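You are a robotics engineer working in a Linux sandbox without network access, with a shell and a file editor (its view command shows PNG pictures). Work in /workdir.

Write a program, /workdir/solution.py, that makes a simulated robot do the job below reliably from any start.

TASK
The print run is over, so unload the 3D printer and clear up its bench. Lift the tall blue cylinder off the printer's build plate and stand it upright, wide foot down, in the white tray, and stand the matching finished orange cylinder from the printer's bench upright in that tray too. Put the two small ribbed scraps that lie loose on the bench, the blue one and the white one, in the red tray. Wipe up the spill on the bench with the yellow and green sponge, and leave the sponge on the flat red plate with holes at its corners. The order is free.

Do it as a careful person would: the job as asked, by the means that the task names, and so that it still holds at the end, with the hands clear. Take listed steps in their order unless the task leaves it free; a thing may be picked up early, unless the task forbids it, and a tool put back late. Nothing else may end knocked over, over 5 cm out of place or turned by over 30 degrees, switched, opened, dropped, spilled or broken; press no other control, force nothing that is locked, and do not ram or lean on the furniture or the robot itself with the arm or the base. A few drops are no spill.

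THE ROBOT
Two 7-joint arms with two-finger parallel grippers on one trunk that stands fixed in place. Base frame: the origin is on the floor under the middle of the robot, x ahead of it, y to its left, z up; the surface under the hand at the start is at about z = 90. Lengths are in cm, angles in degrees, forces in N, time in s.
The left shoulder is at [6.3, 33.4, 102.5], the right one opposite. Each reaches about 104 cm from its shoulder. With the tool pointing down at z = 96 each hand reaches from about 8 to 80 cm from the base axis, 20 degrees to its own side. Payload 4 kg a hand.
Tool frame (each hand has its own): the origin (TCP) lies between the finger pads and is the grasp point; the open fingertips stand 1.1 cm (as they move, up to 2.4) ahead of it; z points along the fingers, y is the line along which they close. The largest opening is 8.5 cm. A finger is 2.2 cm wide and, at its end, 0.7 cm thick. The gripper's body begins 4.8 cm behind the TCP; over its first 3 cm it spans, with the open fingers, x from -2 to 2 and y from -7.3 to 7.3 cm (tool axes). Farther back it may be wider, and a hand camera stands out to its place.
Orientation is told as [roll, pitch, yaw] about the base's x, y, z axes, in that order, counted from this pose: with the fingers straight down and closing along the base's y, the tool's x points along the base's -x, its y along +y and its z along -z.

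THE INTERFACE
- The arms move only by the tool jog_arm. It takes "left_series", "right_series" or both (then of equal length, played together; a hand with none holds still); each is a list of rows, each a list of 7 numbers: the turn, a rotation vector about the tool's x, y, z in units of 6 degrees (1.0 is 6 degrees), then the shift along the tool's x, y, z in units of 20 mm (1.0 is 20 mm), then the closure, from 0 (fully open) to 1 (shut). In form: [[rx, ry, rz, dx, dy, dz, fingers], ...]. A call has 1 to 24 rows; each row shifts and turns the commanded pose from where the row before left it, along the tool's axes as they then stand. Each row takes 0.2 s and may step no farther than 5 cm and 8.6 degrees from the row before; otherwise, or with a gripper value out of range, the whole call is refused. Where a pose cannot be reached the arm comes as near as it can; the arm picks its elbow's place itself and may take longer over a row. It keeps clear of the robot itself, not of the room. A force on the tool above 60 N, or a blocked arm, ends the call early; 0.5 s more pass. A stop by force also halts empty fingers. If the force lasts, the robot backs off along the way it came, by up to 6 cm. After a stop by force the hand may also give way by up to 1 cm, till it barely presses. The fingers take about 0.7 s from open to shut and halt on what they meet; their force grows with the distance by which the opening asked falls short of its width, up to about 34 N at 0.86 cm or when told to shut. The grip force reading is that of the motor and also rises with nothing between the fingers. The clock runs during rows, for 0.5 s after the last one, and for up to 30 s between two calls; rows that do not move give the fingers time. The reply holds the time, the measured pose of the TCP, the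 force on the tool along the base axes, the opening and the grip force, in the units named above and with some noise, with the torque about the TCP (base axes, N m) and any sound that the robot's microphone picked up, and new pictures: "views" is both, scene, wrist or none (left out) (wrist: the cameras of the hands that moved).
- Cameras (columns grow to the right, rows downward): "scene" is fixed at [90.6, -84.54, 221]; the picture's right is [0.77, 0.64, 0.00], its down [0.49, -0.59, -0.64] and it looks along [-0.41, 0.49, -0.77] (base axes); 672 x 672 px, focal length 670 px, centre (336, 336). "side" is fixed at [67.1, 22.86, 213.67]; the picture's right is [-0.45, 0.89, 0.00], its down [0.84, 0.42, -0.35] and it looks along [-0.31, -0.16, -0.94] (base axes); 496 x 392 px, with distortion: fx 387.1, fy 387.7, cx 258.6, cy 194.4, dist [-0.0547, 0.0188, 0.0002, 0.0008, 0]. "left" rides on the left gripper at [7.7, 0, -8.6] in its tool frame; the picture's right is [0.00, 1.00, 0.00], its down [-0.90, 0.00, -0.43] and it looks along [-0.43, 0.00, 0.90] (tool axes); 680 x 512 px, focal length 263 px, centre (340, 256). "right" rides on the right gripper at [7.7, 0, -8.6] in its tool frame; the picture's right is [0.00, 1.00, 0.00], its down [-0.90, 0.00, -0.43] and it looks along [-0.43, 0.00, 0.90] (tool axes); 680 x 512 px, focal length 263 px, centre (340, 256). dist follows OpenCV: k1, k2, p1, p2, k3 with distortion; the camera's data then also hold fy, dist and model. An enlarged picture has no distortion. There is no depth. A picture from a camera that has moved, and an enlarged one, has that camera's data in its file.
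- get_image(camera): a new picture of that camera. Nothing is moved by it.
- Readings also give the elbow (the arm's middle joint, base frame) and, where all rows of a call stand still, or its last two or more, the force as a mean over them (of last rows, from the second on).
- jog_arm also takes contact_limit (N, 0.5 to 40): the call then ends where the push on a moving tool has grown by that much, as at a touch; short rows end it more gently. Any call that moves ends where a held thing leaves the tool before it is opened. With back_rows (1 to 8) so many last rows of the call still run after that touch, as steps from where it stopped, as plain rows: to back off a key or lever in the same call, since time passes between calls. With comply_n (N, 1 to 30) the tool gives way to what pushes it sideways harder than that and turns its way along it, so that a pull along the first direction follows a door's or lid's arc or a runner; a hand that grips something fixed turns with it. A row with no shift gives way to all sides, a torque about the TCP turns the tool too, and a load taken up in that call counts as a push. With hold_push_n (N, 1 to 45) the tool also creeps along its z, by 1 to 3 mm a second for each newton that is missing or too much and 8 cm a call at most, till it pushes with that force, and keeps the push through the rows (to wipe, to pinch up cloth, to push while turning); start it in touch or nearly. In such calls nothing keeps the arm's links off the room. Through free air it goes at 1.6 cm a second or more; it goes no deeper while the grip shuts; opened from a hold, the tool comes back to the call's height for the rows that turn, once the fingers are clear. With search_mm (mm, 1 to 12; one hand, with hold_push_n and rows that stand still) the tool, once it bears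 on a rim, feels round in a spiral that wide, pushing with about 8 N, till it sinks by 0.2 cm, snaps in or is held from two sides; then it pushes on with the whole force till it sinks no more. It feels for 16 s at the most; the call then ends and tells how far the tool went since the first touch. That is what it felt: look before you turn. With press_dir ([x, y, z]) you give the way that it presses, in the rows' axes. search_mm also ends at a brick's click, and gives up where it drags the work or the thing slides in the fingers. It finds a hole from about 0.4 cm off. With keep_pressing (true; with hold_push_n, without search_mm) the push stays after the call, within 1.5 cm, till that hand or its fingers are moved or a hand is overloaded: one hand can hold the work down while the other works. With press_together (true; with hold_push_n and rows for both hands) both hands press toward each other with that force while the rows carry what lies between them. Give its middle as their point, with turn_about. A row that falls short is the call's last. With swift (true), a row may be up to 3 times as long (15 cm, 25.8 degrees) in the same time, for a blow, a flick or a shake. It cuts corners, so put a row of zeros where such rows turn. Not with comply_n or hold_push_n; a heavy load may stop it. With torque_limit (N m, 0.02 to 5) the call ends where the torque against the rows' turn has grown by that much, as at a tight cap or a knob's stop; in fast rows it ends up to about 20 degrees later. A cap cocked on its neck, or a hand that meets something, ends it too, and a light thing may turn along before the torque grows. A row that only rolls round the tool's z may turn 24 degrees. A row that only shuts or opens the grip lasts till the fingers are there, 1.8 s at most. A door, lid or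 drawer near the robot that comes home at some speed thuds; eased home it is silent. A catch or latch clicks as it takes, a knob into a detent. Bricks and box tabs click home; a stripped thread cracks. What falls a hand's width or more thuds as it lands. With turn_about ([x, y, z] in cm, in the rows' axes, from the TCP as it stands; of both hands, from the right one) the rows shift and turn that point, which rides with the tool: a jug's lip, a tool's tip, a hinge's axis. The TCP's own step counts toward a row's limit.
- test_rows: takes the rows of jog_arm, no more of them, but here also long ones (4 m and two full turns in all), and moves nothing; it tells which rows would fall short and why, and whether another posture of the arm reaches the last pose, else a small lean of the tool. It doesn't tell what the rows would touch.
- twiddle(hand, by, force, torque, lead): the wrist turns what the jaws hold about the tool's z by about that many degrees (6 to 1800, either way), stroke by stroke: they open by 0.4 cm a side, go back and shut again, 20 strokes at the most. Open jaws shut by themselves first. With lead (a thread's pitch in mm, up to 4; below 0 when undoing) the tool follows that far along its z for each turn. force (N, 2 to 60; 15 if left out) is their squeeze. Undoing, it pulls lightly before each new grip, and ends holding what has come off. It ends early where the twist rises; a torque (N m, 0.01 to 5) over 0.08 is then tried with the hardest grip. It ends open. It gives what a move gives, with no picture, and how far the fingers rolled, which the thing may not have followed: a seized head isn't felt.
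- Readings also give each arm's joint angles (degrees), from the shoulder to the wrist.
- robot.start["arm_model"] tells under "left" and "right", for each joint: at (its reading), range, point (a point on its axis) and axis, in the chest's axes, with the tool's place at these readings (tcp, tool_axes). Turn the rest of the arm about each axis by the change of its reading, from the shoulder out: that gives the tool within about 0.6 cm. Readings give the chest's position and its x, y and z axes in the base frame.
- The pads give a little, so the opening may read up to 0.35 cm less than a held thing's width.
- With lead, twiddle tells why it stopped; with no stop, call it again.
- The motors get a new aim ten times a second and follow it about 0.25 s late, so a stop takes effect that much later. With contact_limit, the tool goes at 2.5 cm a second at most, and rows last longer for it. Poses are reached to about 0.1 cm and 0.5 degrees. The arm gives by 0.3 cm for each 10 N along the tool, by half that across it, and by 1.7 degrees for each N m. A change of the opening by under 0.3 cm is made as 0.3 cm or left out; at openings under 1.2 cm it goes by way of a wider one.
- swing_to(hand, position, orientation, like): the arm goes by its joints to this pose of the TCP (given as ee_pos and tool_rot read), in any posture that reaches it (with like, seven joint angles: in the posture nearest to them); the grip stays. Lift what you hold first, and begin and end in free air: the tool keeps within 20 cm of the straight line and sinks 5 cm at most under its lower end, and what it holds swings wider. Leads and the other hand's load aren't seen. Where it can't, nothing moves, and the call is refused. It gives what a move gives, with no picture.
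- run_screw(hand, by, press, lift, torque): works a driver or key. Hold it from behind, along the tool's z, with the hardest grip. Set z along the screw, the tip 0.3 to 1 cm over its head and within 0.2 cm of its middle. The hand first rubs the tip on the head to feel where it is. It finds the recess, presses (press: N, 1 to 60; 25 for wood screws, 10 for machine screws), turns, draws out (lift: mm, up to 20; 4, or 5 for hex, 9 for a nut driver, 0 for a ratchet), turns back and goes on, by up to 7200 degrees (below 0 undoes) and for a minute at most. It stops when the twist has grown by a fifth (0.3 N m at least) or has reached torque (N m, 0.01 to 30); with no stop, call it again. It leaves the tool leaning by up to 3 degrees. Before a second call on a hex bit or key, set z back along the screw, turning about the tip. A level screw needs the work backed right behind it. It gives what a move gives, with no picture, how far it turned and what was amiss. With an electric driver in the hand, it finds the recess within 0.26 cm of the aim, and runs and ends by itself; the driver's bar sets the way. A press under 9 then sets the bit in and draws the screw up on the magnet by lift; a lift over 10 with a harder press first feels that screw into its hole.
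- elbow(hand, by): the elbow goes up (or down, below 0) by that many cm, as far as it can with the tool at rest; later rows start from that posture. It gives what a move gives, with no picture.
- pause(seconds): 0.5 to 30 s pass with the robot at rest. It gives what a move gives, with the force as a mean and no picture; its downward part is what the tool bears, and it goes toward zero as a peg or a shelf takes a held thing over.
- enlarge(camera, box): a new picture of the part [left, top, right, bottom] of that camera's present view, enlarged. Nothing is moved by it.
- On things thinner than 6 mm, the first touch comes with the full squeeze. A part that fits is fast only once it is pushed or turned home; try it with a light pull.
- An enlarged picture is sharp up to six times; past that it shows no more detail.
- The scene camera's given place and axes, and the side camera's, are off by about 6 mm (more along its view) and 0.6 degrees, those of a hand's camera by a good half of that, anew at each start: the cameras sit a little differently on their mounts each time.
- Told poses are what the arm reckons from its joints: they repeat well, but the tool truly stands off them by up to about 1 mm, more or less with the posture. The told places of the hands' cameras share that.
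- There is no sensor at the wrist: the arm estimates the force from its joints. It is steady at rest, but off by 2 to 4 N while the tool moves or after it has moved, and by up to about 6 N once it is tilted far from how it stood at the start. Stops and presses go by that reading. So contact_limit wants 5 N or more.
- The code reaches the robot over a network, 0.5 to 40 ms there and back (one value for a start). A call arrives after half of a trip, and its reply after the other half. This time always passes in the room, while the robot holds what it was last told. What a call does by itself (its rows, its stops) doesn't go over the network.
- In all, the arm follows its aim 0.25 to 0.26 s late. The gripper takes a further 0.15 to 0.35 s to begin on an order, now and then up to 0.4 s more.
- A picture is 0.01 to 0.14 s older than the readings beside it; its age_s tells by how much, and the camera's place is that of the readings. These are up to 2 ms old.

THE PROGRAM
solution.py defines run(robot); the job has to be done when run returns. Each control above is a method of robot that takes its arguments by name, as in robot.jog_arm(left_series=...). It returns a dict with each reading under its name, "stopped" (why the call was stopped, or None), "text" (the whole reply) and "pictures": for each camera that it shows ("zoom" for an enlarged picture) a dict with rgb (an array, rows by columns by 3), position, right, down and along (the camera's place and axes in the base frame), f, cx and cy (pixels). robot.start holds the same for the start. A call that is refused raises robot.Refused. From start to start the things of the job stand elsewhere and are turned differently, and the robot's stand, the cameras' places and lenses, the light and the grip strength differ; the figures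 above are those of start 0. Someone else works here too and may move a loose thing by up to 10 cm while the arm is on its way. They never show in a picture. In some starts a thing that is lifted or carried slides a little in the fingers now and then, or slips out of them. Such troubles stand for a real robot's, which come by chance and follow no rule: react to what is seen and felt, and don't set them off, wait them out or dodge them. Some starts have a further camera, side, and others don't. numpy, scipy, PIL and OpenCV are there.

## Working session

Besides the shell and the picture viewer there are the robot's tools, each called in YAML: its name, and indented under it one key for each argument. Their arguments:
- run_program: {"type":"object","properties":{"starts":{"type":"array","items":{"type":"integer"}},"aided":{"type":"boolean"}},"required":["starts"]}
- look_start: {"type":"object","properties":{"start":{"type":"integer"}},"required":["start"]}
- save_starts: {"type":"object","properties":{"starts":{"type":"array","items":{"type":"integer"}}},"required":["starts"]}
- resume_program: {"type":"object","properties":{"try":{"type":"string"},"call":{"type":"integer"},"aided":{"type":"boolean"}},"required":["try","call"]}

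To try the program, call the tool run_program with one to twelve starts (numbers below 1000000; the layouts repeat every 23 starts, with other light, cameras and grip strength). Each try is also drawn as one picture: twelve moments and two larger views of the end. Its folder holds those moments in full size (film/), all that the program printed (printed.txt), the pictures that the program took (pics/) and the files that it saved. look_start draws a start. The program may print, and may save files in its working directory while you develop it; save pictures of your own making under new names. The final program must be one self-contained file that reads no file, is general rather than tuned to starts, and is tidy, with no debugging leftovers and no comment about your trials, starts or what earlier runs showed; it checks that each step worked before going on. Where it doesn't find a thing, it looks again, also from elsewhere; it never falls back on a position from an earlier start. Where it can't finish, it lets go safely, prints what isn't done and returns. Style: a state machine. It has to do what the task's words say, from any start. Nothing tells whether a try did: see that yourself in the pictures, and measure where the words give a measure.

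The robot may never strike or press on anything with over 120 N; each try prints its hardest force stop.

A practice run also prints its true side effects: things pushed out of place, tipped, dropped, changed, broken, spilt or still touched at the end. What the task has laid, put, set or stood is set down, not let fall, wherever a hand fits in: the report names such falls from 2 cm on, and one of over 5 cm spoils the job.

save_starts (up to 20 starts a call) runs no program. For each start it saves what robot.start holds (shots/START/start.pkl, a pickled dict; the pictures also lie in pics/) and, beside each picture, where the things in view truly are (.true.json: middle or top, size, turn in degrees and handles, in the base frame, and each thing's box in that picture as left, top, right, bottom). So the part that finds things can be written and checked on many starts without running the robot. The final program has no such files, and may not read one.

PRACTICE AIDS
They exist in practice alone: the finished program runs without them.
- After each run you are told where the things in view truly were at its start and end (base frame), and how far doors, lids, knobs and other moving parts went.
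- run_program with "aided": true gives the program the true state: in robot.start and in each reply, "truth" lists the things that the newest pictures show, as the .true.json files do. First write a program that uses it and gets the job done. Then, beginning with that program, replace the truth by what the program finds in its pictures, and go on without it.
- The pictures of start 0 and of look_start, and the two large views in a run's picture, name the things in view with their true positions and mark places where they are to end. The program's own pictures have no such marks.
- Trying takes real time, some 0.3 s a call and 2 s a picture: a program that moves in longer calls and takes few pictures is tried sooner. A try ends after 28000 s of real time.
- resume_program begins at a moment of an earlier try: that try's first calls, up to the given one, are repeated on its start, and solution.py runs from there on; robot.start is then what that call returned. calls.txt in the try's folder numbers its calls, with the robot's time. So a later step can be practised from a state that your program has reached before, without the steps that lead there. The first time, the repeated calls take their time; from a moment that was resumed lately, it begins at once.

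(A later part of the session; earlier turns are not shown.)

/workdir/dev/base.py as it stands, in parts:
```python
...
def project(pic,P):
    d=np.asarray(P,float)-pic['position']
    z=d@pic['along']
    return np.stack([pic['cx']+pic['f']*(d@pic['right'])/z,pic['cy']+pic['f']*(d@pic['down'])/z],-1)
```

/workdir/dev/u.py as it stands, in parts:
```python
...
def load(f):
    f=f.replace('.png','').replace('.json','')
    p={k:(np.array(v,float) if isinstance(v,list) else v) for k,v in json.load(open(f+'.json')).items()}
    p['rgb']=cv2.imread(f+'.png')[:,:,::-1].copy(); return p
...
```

View /workdir/dev/c.png

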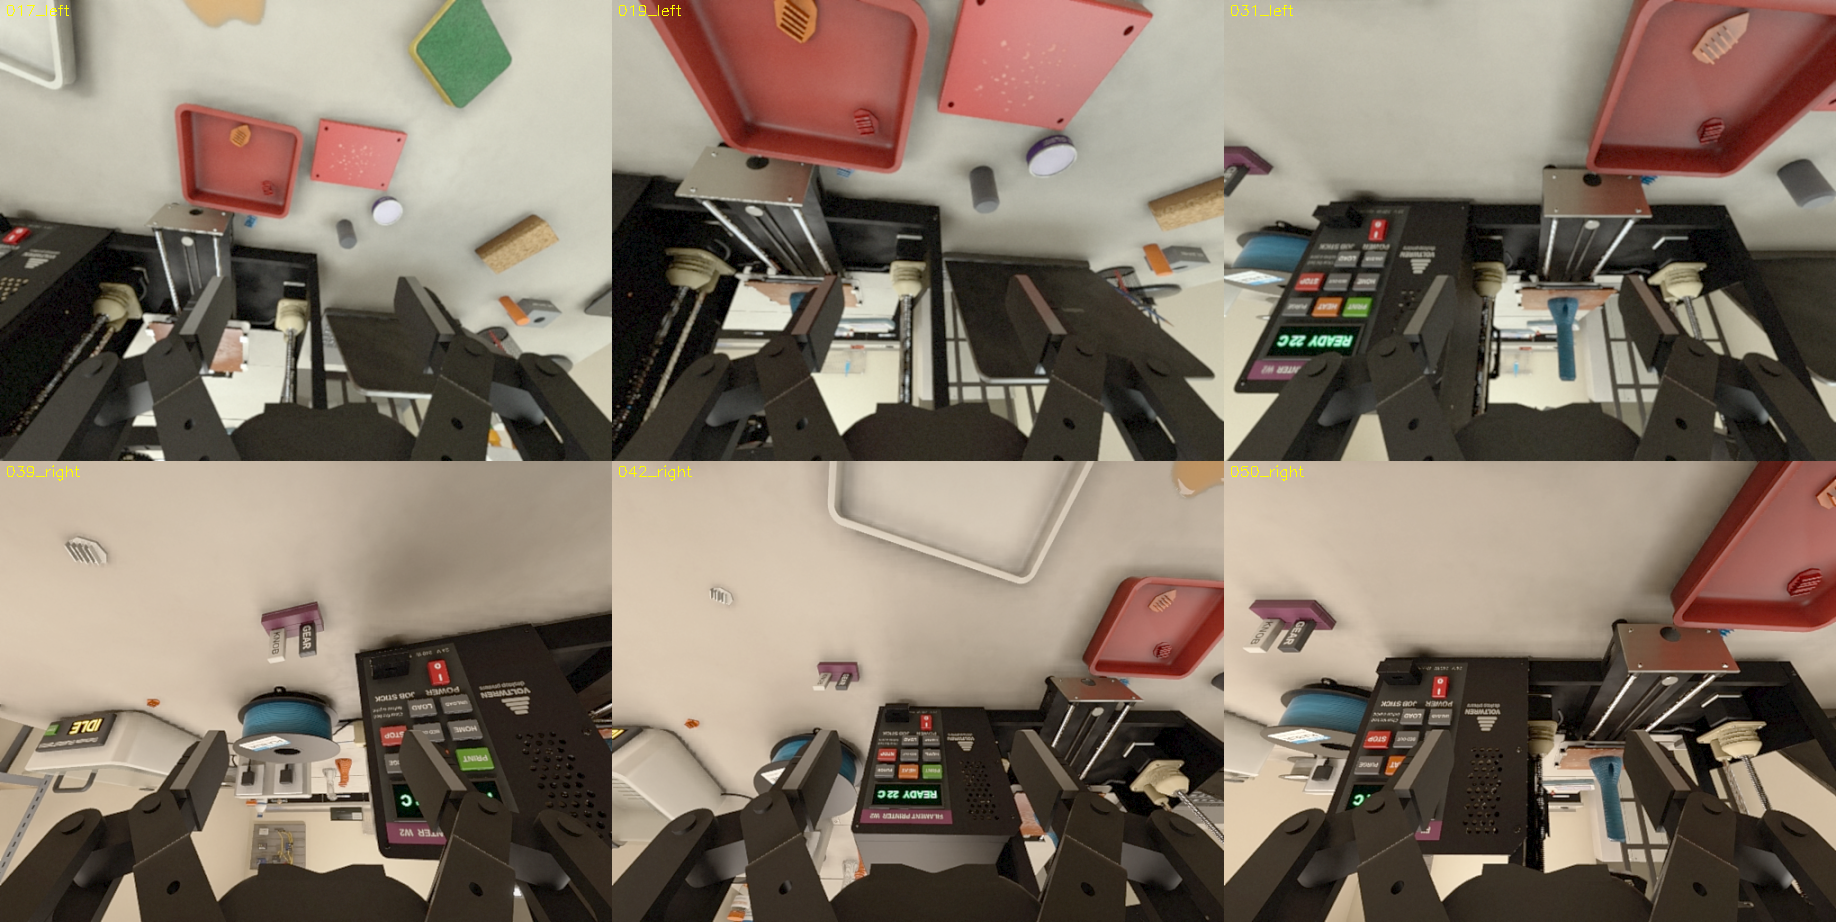

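```bash
cd /workdir; cat > dev/ba.py <<'E'
import sys; sys.path.insert(0,'dev')
from u import *
from scipy.optimize import least_squares
from scipy.spatial.transform import Rotation as Rot
import itertools,time
def axes(p):
    A=np.stack([p['right'],p['down'],p['along']],1); U,_,V=np.linalg.svd(A); return U@V
def feats(p):
    g=cv2.cvtColor(p['rgb'],cv2.COLOR_RGB2GRAY); g=(255*(g/255.)**.6).astype('uint8')
    m=np.full(g.shape,255,'uint8'); m[290:,:260]=0; m[290:,420:]=0; m[430:]=0
    k,d=cv2.SIFT_create(1500,contrastThreshold=.015,enable_precise_upscale=True).detectAndCompute(g,m)
    uv=np.array([q.pt for q in k])+.5
    r=np.c_[(uv-[p['cx'],p['cy']])/p['f'],np.ones(len(uv))]
    return r/np.linalg.norm(r,axis=1)[:,None],np.sqrt(d/d.sum(1)[:,None])
def calib(ps,verbose=True):
    F=[feats(p) for p in ps]; A=[axes(p) for p in ps]
    I=[];J=[];a=[];b=[]
    for i,j in itertools.combinations(range(len(ps)),2):
        if np.linalg.norm(ps[i]['position']-ps[j]['position'])<4: continue
        for m,n in cv2.BFMatcher().knnMatch(F[i][1],F[j][1],2):
            if m.distance<.8*n.distance: I.append(i);J.append(j);a.append(F[i][0][m.queryIdx]);b.append(F[j][0][m.trainIdx])
    A=np.array(A);C=np.array([p['position'] for p in ps]);I=np.array(I);J=np.array(J);a=np.array(a);b=np.array(b)
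    def res(x,k):
        Q=A@Rot.from_rotvec(np.radians(x[3:])).as_matrix(); c=C+A@x[:3]
        u=np.einsum('nij,nj->ni',Q[I[k]],a[k]); v=np.einsum('nij,nj->ni',Q[J[k]],b[k]); t=c[J[k]]-c[I[k]]
        n1=np.cross(t,u);n2=np.cross(t,v)
        return 263*(n1*v).sum(1)/np.sqrt((n1**2).sum(1)+(n2**2).sum(1))
    x=np.zeros(6); al=np.ones(len(I),bool)
    for gate,sc in ((6,1.5),(2,.5),(1.2,.35)):
        k=np.abs(res(x,al))<gate
        s=least_squares(lambda x:np.r_[res(x,k),x/.35*.4],x,loss='cauchy',f_scale=sc); x=s.x
    sd=np.sqrt(np.diag(np.linalg.inv(s.jac.T@s.jac)))*.4
    if verbose: print(len(ps),k.sum(),x.round(2),sd.round(2),np.median(np.abs(res(x,k))).round(2))
    return x
def fix(p,x):
    A=axes(p); Q=A@Rot.from_rotvec(np.radians(x[3:])).as_matrix(); q=dict(p)
    q['position']=p['position']+A@x[:3]; q['right'],q['down'],q['along']=Q.T; q['cx']=p['cx']-.5; q['cy']=p['cy']-.5; return q
if __name__=='__main__':
    out={}
    for r in ('008_start49','008_start63'):
        for h in ('left','right'):
            ps=[load(f) for f in sorted(glob.glob(f'runs/{r}/pics/*_{h}.png'))]
            print(r,h); out[r,h]=calib(ps); calib(ps[:4]); calib(ps[:6]); calib(ps[4:])
    pickle.dump(out,open('dev/cal.pkl','wb'))
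E
time python3 dev/ba.py
```

```text
008_start49 left
10 1056 [-0.42 -0.26 -0.35  0.1   0.09  0.13] [0.05 0.05 0.04 0.06 0.03 0.03] 0.24
4 161 [ 0.02 -0.23 -0.07  0.23 -0.11 -0.13] [0.2  0.26 0.37 0.09 0.2  0.34] 0.24
6 340 [-0.33 -0.1  -0.43  0.21  0.04  0.07] [0.11 0.08 0.06 0.07 0.05 0.1 ] 0.26
6 461 [-0.29 -0.55 -0.1  -0.46  0.07  0.12] [0.11 0.19 0.12 0.33 0.05 0.04] 0.17
008_start49 right
10 947 [-0.03 -0.16  0.51 -0.29 -0.52 -0.03] [0.07 0.06 0.04 0.06 0.04 0.03] 0.24
4 75 [ 0.03  0.09  0.04 -0.06 -0.72 -0.08] [0.26 0.33 0.35 0.22 0.3  0.35] 0.25
6 193 [-0.48  0.13  0.37 -0.03 -0.39  0.06] [0.21 0.14 0.08 0.13 0.1  0.15] 0.27
6 488 [ 0.06  0.11  0.38  0.21 -0.62 -0.07] [0.08 0.11 0.06 0.15 0.05 0.03] 0.2
008_start63 left
10 862 [ 0.28  0.02 -0.28 -0.01 -0.44  0.11] [0.06 0.06 0.04 0.07 0.03 0.04] 0.28
4 98 [ 0.17 -0.22 -0.07 -0.   -0.36  0.22] [0.19 0.28 0.37 0.19 0.17 0.16] 0.41
6 244 [ 0.16 -0.   -0.31 -0.03 -0.39  0.18] [0.12 0.11 0.07 0.12 0.07 0.11] 0.3
6 369 [ 0.47 -0.04 -0.25 -0.11 -0.36 -0.04] [0.08 0.11 0.05 0.15 0.05 0.06] 0.25
008_start63 right
10 1418 [ 0.21 -0.73  0.58  0.15 -0.37 -0.2 ] [0.07 0.05 0.03 0.05 0.03 0.02] 0.23
4 83 [-0.07 -0.54 -0.05  0.17 -0.33 -0.11] [0.14 0.35 0.37 0.15 0.12 0.13] 0.27
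6 319 [ 0.05 -0.8   0.57  0.17 -0.25 -0.23] [0.11 0.12 0.08 0.07 0.05 0.06] 0.24
6 753 [ 0.15 -0.07 -0.16  1.92 -0.49 -0.19] [0.48 0.25 0.29 0.64 0.05 0.02] 0.19
real	0m7.262s
user	0m9.895s
sys	0m0.541s
```

```bash
cd /workdir; python3 - <<'E'
import sys; sys.path.insert(0,'dev')
from ba import *
cal=pickle.load(open('dev/cal.pkl','rb'))
ims=[]
s,c=np.sin(np.radians(25.5)),np.cos(np.radians(25.5))
for (r,h),x in cal.items():
    ps=[load(f) for f in sorted(glob.glob(f'runs/{r}/pics/*_{h}.png'))]
    im=np.max([p['rgb'] for p in ps[1:4]],0)[:,:,::-1]
    cam=fix(dict(position=np.array([7.7,0,-8.6]),right=np.array([0,1.,0]),down=np.array([-c,0,-s]),along=np.array([-s,0,c]),f=262.6,cx=340,cy=256),x)
    k=3; im=cv2.resize(im[270:440,130:550],None,fx=k,fy=k,interpolation=cv2.INTER_CUBIC)
    im=(255*(im/255.)**.7).astype('uint8')
    for sg in (1,-1):
        V=[(1.1,4.26,1.1),(-1.1,4.26,1.1),(-1.1,4.26,-2.6),(1.1,4.26,-2.6),(1.1,4.26,1.1),(1.1,4.96,1.1),(1.1,4.96,-2.6)]
        uv=(project(cam,np.array(V)*[1,sg,1])-[130,270]+.5)*k-.5
        cv2.polylines(im,[np.round(uv*16).astype(int)],False,(0,0,255),1,cv2.LINE_AA,4)
    ims.append(im)
cv2.imwrite('dev/c.png',np.vstack(ims[:3]))
E
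```

```text
(no output)
```

View /workdir/dev/c.png

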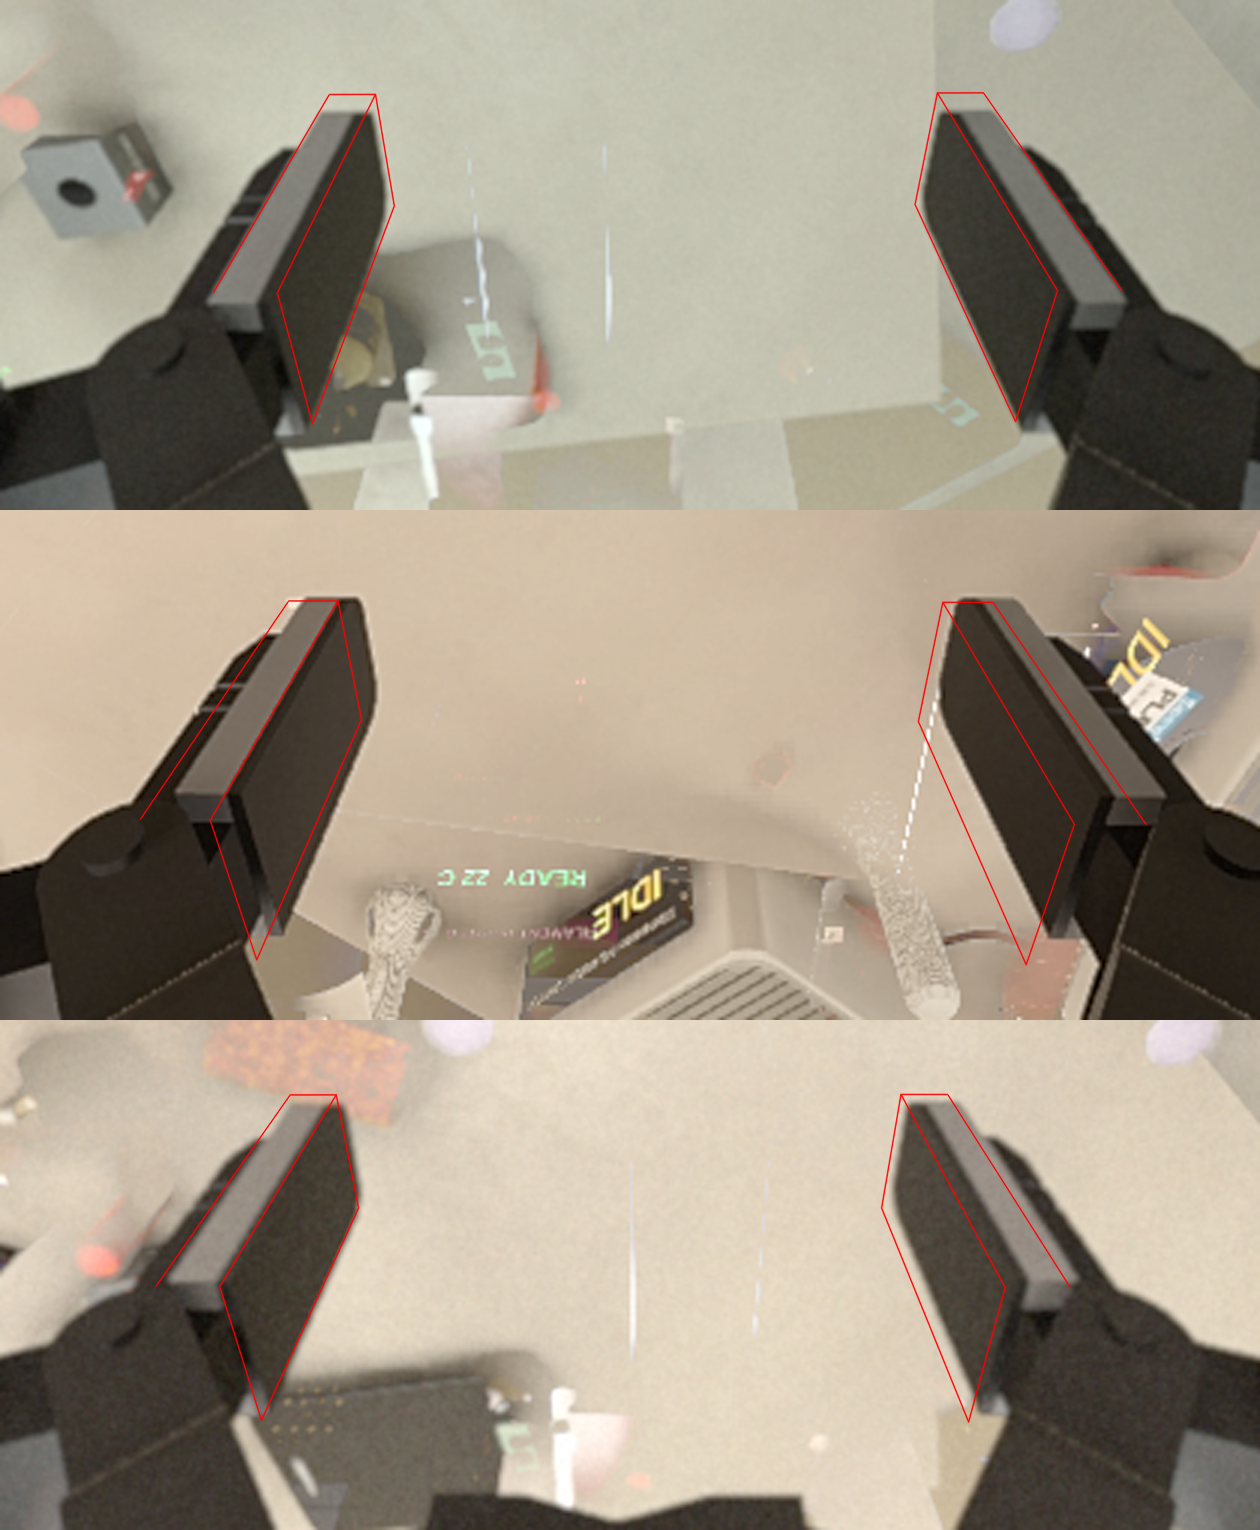

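```bash
cd /workdir; cat > dev/fcal.py <<'E'
import sys; sys.path.insert(0,'dev')
from ba import *
from scipy import ndimage as ndi
s,c=np.sin(np.radians(25.53)),np.cos(np.radians(25.53))
NOM=dict(position=np.array([7.7,0,-8.6]),right=np.array([0,1.,0]),down=np.array([-c,0,-s]),along=np.array([-s,0,c]),f=262.6,cx=340,cy=256)
def outline(g=4.26,tip=1.1,hw=1.1):
    L=[((hw,g+.2,tip),(hw,g+.55,tip),5),((.7,g,tip),(-.7,g,tip),6),((-hw,g,.6),(-hw,g,-2.0),10),((hw,g+.72,.85),(hw,g+.72,.45),3)]
    P=np.vstack([np.linspace(a,b,n) for a,b,n in L]); return np.vstack([P,P*[1,-1,1]])
def sdf(ps):
    G=[]
    for p in ps:
        g=p['rgb'].astype(np.float32).mean(2); G.append(g/np.percentile(g,75))
    g=cv2.GaussianBlur(np.max(G,0),(0,0),.7)
    big=cv2.resize(g[250:440,120:560],None,fx=3,fy=3,interpolation=cv2.INTER_LINEAR)
    m=(big<.62).astype('uint8')
    return (cv2.distanceTransform(1-m,cv2.DIST_L2,5)-cv2.distanceTransform(m,cv2.DIST_L2,5))/3
def fcal(ps,**kw):
    D=sdf(ps); P=outline(**kw)
    def res(x):
        uv=(project(fix(NOM,x),P)-[120,250]+.5)*3-.5
        return ndi.map_coordinates(D,[uv[:,1],uv[:,0]],order=1,mode='nearest')
    x=np.zeros(6)
    for sc in (8,2,.7):
        x=least_squares(lambda x:np.r_[res(x),x/.35*[.3,.3,.3,2,2,1]],x,loss='soft_l1',f_scale=sc,diff_step=None,x_scale=.3).x
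    return x,res(x)
if __name__=='__main__':
    cal=pickle.load(open('dev/cal.pkl','rb')); out={}
    for (r,h),x in cal.items():
        ps=[load(f) for f in sorted(glob.glob(f'runs/{r}/pics/*_{h}.png'))]
        y,e=fcal(ps[1:4]); out[r,h]=y
        print(r,h,x.round(2),y.round(2),e.std().round(2)); print('   ',((e[:24]+e[24:])/2).round(1))
    pickle.dump(out,open('dev/cal2.pkl','wb'))
E
python3 dev/fcal.py
python3 - <<'E'
import sys; sys.path.insert(0,'dev')
from ba import *
cal=pickle.load(open('dev/cal2.pkl','rb'))
r='008_start49'
V={n:fix(load(f'runs/{r}/pics/{n:03d}_{h}'),cal[r,h]) for n,h in ((17,'left'),(19,'left'),(31,'left'),(39,'right'),(42,'right'),(50,'right'))}
o={17:(0,0),19:(612,0),31:(1224,0),39:(0,461),42:(612,461),50:(1224,461)}
def T(name,*obs):
    X,e=tri([(V[n],(u-o[n][0]+.5)/.9-.5,(v-o[n][1]+.5)/.9-.5) for n,u,v in obs]); print(name,np.round(X-[83.3,7.7,0],2),np.abs(e).max())
T('print',(31,1357,306),(39,476,758),(42,932,771))
T('plate top R',(17,146,226),(19,675,195),(31,1541,217),(42,1070,700),(50,1625,672))
T('plate top L',(17,230,235),(19,806,207),(31,1651,218),(42,1143,701),(50,1740,673))
T('plate bot R',(19,706,146),(31,1543,168),(42,1052,677),(50,1616,623))
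T('plate bot L',(17,234,211),(19,815,157),(31,1635,169),(50,1714,624))
T('frame L bottom',(17,317,254),(19,940,206),(31,1726,205),(50,1790,661))
T('box R bottom',(39,356,651),(42,880,706),(50,1377,658),(31,1340,200))
T('box L bottom',(39,536,623),(42,984,707),(50,1528,658),(31,1470,201))
T('box R top',(42,851,833),(31,1234,392),(39,381,856))
T('box L top',(42,1014,834),(50,1527,853))
T('switch',(39,437,672),(42,926,721),(50,1439,687),(31,1378,229))
T('socket R',(39,370,679),(42,887,721),(50,1378,680),(31,1313,222))
T('socket L',(39,408,673),(42,908,721),(50,1408,680))
T('laptop top R',(17,340,388),(19,978,378))
T('laptop bot R',(17,324,309),(19,944,259))
T('laptop bot L',(17,405,316),(19,1088,263))
E
```

```text
008_start49 left [-0.42 -0.26 -0.35  0.1   0.09  0.13] [-0.5  -0.6  -0.35 -0.04  0.08  0.33] 3.18
    [-0.4 -0.2 -0.   0.3  1.   0.7  0.7  0.7  0.7  0.9  1.7  3.5  2.2 -0.1
 -2.2 -4.8 -3.5 -0.4  1.7  0.6 -2.7  2.4  2.4  2.5]
008_start49 right [-0.03 -0.16  0.51 -0.29 -0.52 -0.03] [-0.39 -0.01  0.53  0.01 -0.12 -0.16] 1.25
    [ 1.   1.2  1.3  1.5  1.5 -1.7 -1.6 -1.5 -1.5 -1.5 -0.6  1.4  1.5  1.5
  1.6  1.6  1.5  1.6  1.4  1.5  1.5  0.6  0.6  0.7]
008_start63 left [ 0.28  0.02 -0.28 -0.01 -0.44  0.11] [ 0.04 -0.11 -0.1   0.05  0.08  0.34] 2.93
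    [-0.4  0.5  1.9  3.5  5.1 -2.  -1.8 -1.7 -1.6 -1.6 -0.5  2.1  2.2  2.2
  2.3  2.2  2.2  2.3  2.2  1.3 -2.5  8.5  7.3  4. ]
008_start63 right [ 0.21 -0.73  0.58  0.15 -0.37 -0.2 ] [-0.03 -0.72  0.59 -0.13 -0.11 -0.44] 1.38
    [ 0.3  0.6  0.8  0.8  0.8 -1.7 -1.6 -1.6 -1.5 -1.4 -0.4  1.8  1.7  1.9
  1.2  2.2  2.4  2.4  1.9  1.7  1.9  0.9  0.8  0.7]
print [-21.99 -24.74 105.07] 1.6
plate top R [-27.91  -5.06  97.45] 2.9
plate top L [-27.54   6.15  97.23] 3.9
plate bot R [-28.18  -4.91  91.35] 2.7
plate bot L [-27.95   5.63  91.07] 1.8
frame L bottom [-20.68  21.07  90.87] 1.1
box R bottom [-21.21 -33.88  90.61] 9.7
box L bottom [-21.56 -14.62  91.05] 1.8
box R top [-21.3  -33.89 112.6 ] 1.8
box L top [-19.82 -15.07 112.35] 5.4
switch [-22.05 -25.45  95.72] 1.7
socket R [-23.   -32.3   95.78] 5.9
socket L [-22.68 -28.55  95.78] 3.5
laptop top R [-17.72  24.19 112.06] 8.2
laptop bot R [-7.63 24.74 93.41] 0.3
laptop bot L [-24.17  34.48 102.56] 23.2
```

```bash
cd /workdir
python3 - <<'E'
import sys; sys.path.insert(0,'dev')
from u import *
def truth(s):
    T={}
    for k in (s%23,s%23+23):
        for f in glob.glob(f'shots/{k}/pics/*.true.json'):
            for t in json.load(open(f))['things']:
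                n=t['name']
                if n=='support scrap': n={(2.7,2.0):'blue scrap',(2.9,2.1):'white scrap',(3.2,2.5):'oscrap'}.get(tuple(t['size'][:2]),'rscrap')
                if n=='finished parts tray' and 'top' in t: t=dict(t,centre=t['top'])
                T[n]=t
    return T
pickle.dump({s:truth(s) for s in range(23)},open('dev/truth.pkl','wb'))
S={};rots=set();W=[]
for s in range(43):
    d=pickle.load(open(f'shots/{s}/start.pkl','rb')); T=truth(s)
    for h in ('left','right'):
        rots.add((tuple(np.round(d[h+'_tool_rot'])+0),int(round(d[h+'_joint angles'][6],-1))))
        p=d['pictures'][h]; im=cv2.GaussianBlur(p['rgb'].astype('float32'),(0,0),1)
        a=im[:280].reshape(-1,3); L=a.mean(1); sat=1-a.min(1)/(a.max(1)+1)
        w=np.median(a[(L>.6*np.percentile(L,90))&(sat<.4)],0); W.append(w)
        hsv=cv2.cvtColor(im/w,cv2.COLOR_RGB2HSV)
        x0,y0=T['blue cylinder']['centre'][:2]
        pts={n:T[n]['centre'] for n in ('blue scrap','white scrap','scrap tray','printed base plate','sponge','oscrap','finished parts tray') if n in T}
        pts['orange']=T['printed cylinder']['centre']; pts['cork']=[x0-27.8,y0+56.3,92]
        pts['print']=[x0-21.7,y0-24.8-.9,105.2+.6];pts['heat']=[x0-21.7,y0-28-.9,105.2+.6];pts['stop']=[x0-21.7,y0-31.2-.9,102.4+.6];pts['bluecyl']=[x0-2,y0+1,103]
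        for n,P in pts.items():
            u,v=project(p,P)
            if 3<u<676 and 3<v<290 or (290<u<390 and 3<v<430): S.setdefault(n,[]).append(hsv[int(v),int(u)])
        m=(hsv[:200,:,0]>20)&(hsv[:200,:,0]<42)&(hsv[:200,:,1]>.25)&(hsv[:200,:,2]>.7)
        m=cv2.erode(m.astype('uint8'),np.ones((15,15)))>0
        if m.sum()>200: S.setdefault('spill',[]).append(np.median(hsv[:200][m],0))
print(sorted(rots)); W=np.array(W); print(np.percentile(W[:,1],[0,50,100]),np.percentile(W[:,0]/W[:,1],[0,50,100]),np.percentile(W[:,2]/W[:,1],[0,50,100]))
np.set_printoptions(suppress=True,precision=2)
for n,v in S.items():
    v=np.array(v); v[:,0]=(v[:,0]+60)%360-60
    print(n,len(v),*[np.percentile(v[:,k],[2,15,50,85,98]) for k in range(3)])
E
```

```text
[((np.float64(0.0), np.float64(0.0), np.float64(0.0)), -160), ((np.float64(0.0), np.float64(0.0), np.float64(0.0)), -150), ((np.float64(0.0), np.float64(0.0), np.float64(0.0)), 130), ((np.float64(0.0), np.float64(0.0), np.float64(0.0)), 140), ((np.float64(0.0), np.float64(0.0), np.float64(0.0)), 150), ((np.float64(0.0), np.float64(0.0), np.float64(0.0)), 160), ((np.float64(0.0), np.float64(0.0), np.float64(0.0)), 170)]
[124.63659668 159.04903412 195.72315979] [0.97966731 1.07553267 1.21379399] [0.79914361 0.87653583 0.94882506]
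blue scrap 50 [200.19 206.54 207.36 209.9  213.78] [0.36 0.63 0.79 0.88 0.92] [0.31 0.46 0.61 0.75 0.98]
scrap tray 81 [-7.15 -5.23  0.08  1.8   2.85] [0.45 0.47 0.58 0.67 0.73] [0.69 0.73 0.79 0.84 0.88]
printed base plate 69 [-6.75 -5.78 -4.25 -2.87  0.16] [0.45 0.48 0.51 0.55 0.65] [0.92 0.99 1.05 1.13 1.18]
sponge 48 [133.42 136.98 139.34 141.6  143.25] [0.4  0.48 0.52 0.56 0.59] [0.47 0.48 0.5  0.53 0.54]
oscrap 69 [ 5.98 10.07 15.38 18.02 19.21] [0.41 0.57 0.74 0.83 0.92] [0.48 0.59 0.68 0.79 0.89]
finished parts tray 82 [200.35 204.58 209.29 213.66 219.01] [0.02 0.04 0.05 0.06 0.08] [1.09 1.15 1.2  1.25 1.31]
cork 9 [32.78 32.87 33.11 33.9  34.43] [0.38 0.4  0.42 0.44 0.45] [0.96 0.98 0.99 1.03 1.09]
spill 81 [21.87 30.79 31.25 31.68 31.86] [0.5  0.51 0.52 0.54 0.84] [0.91 0.96 1.   1.03 1.05]
white scrap 44 [105.92 198.77 208.62 213.75 229.41] [0.   0.02 0.04 0.06 0.07] [0.61 0.68 0.85 1.01 1.2 ]
print 32 [ 71.63  97.51 100.41 104.25 107.53] [0.36 0.48 0.57 0.66 0.75] [0.11 0.39 0.59 0.68 0.79]
orange 28 [19.31 20.12 20.6  21.41 21.85] [0.81 0.82 0.85 0.87 0.89] [0.74 0.79 0.87 0.93 0.98]
heat 18 [16.37 17.28 18.37 20.41 21.27] [0.42 0.6  0.68 0.77 0.85] [0.31 0.57 0.8  0.87 0.93]
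stop 9 [-0.3  -0.17  1.64  2.4   4.43] [0.43 0.49 0.58 0.7  0.8 ] [0.35 0.66 0.73 0.82 0.89]
bluecyl 1 [44.66 44.66 44.66 44.66 44.66] [0.38 0.38 0.38 0.38 0.38] [0.08 0.08 0.08 0.08 0.08]
```

```bash
cd /workdir; ls dev runs; cat dev/base.py; cat dev/u.py
```

```text
dev:
ba.py
base.py
c.png
cal.pkl
cal2.pkl
crop.py
e1.py
e2.py
e3.py
e4.py
e5.py
fcal.py
m1.png
m2.png
m3.png
m4.png
mont.py
summ.py
tile.py
truth.pkl
u.py

runs:
003_start4
004_start4
005_start4
006_start4
008_start49
008_start63
import numpy as np, cv2, pickle
from scipy.spatial.transform import Rotation as Rot
R0=np.diag([-1.,1.,-1.])
def rpy(r,p,y): return Rot.from_euler('xyz',[r,p,y],degrees=True).as_matrix()@R0
def to_rpy(R): return Rot.from_matrix(R@R0).as_euler('xyz',degrees=True)
class Bot:
    def __init__(s,robot):
        s.r=robot; s.st=dict(robot.start); s.grip={'left':0.,'right':0.}; s.n=0
    def upd(s,rep):
        s.st.update(rep); return rep
    def pose(s,h): return np.array(s.st[h+'_ee_pos'],float), rpy(*s.st[h+'_tool_rot'])
    def rows(s,h,way,step=3.5,turn=7.):
        p,R=s.pose(h); out=[]
        for q,Q in way:
            q=p if q is None else np.array(q,float); Q=R if Q is None else Q
            rv=Rot.from_matrix(R.T@Q).as_rotvec()
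            n=max(1,int(np.ceil(max(np.linalg.norm(q-p)/step,np.degrees(np.linalg.norm(rv))/turn))))
            d=(q-p)/n; dR=Rot.from_rotvec(rv/n).as_matrix()
            for i in range(n):
                out.append([float(v) for v in [*(np.degrees(rv/n)/6),*(R.T@d/2),s.grip[h]]]); R=R@dR
            p=q
        return out
    def move(s,h,*way,step=3.5,turn=7.,**kw):
        rows=s.rows(h,way,step,turn)
        for i in range(0,len(rows),24):
            rep=s.upd(s.r.jog_arm(**{h+'_series':rows[i:i+24]},**kw))
            if rep['stopped']: break
        s.show(h,rep); return rep
    quiet=False
    def show(s,h,rep):
        if s.quiet and not rep["stopped"]: return
        print(h,*[s.st[h+k] for k in ('_ee_pos','_tool_rot','_contact_force','_width','_joint angles','_elbow')],'t',s.st['time'],rep['stopped'] or '')
    def fingers(s,h,c,n=1):
        s.grip[h]=c; rep=s.upd(s.r.jog_arm(**{h+'_series':[[0]*6+[c]]*n})); s.show(h,rep); return rep
    def pic(s,c,name=None):
        p=s.r.get_image(camera=c)['pictures'][c]
        return p
    def zoom(s,c,box):
        return s.r.enlarge(camera=c,box=[int(b) for b in box])['pictures']['zoom']
def project(pic,P):
    d=np.asarray(P,float)-pic['position']
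    z=d@pic['along']
    return np.stack([pic['cx']+pic['f']*(d@pic['right'])/z,pic['cy']+pic['f']*(d@pic['down'])/z],-1)
import json,cv2,numpy as np,glob,pickle
def load(f):
    f=f.replace('.png','').replace('.json','')
    p={k:(np.array(v,float) if isinstance(v,list) else v) for k,v in json.load(open(f+'.json')).items()}
    p['rgb']=cv2.imread(f+'.png')[:,:,::-1].copy(); return p
def project(pic,P):
    d=np.asarray(P,float)-pic['position']
    z=d@pic['along']
    return np.stack([pic['cx']+pic['f']*(d@pic['right'])/z,pic['cy']+pic['f']*(d@pic['down'])/z],-1)
def rect(p,o,a,b,ra,rb,k=20,g=.6,grid=2):
    A,B=np.meshgrid(np.arange(ra[0],ra[1],1/k),np.arange(rb[0],rb[1],1/k))
    P=np.array(o)+A[...,None]*np.array(a)+B[...,None]*np.array(b)
    uv=project(p,P).astype('float32')
    im=cv2.remap(p['rgb'][:,:,::-1],uv[...,0],uv[...,1],cv2.INTER_CUBIC)
    im=(255*(im/255.)**g).astype('uint8'); ov=im.copy()
    for v in range(int(np.ceil(ra[0]/grid))*grid,int(ra[1]),grid):
        x=int((v-ra[0])*k); cv2.line(ov,(x,0),(x,9999),(255,0,0) if v else (0,0,255),1); cv2.putText(im,str(v),(x+1,10),0,.35,(0,160,0),1);cv2.putText(ov,str(v),(x+1,10),0,.35,(0,160,0),1)
    for v in range(int(np.ceil(rb[0]/grid))*grid,int(rb[1]),grid):
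        y=int((v-rb[0])*k); cv2.line(ov,(0,y),(9999,y),(255,0,0) if v else (0,0,255),1); cv2.putText(im,str(v),(1,y-1),0,.35,(0,160,0),1);cv2.putText(ov,str(v),(1,y-1),0,.35,(0,160,0),1)
    return cv2.addWeighted(im,.65,ov,.35,0)
def tri(obs):
    A=np.zeros((3,3));b=np.zeros(3)
    for p,u,v in obs:
        d=p['along']+p['right']*(u-p['cx'])/p['f']+p['down']*(v-p['cy'])/p['f']; d/=np.linalg.norm(d)
        M=np.eye(3)-np.outer(d,d); A+=M; b+=M@p['position']
    X=np.linalg.solve(A,b)
    return X,[np.round(project(p,X)-[u,v],1) for p,u,v in obs]
```

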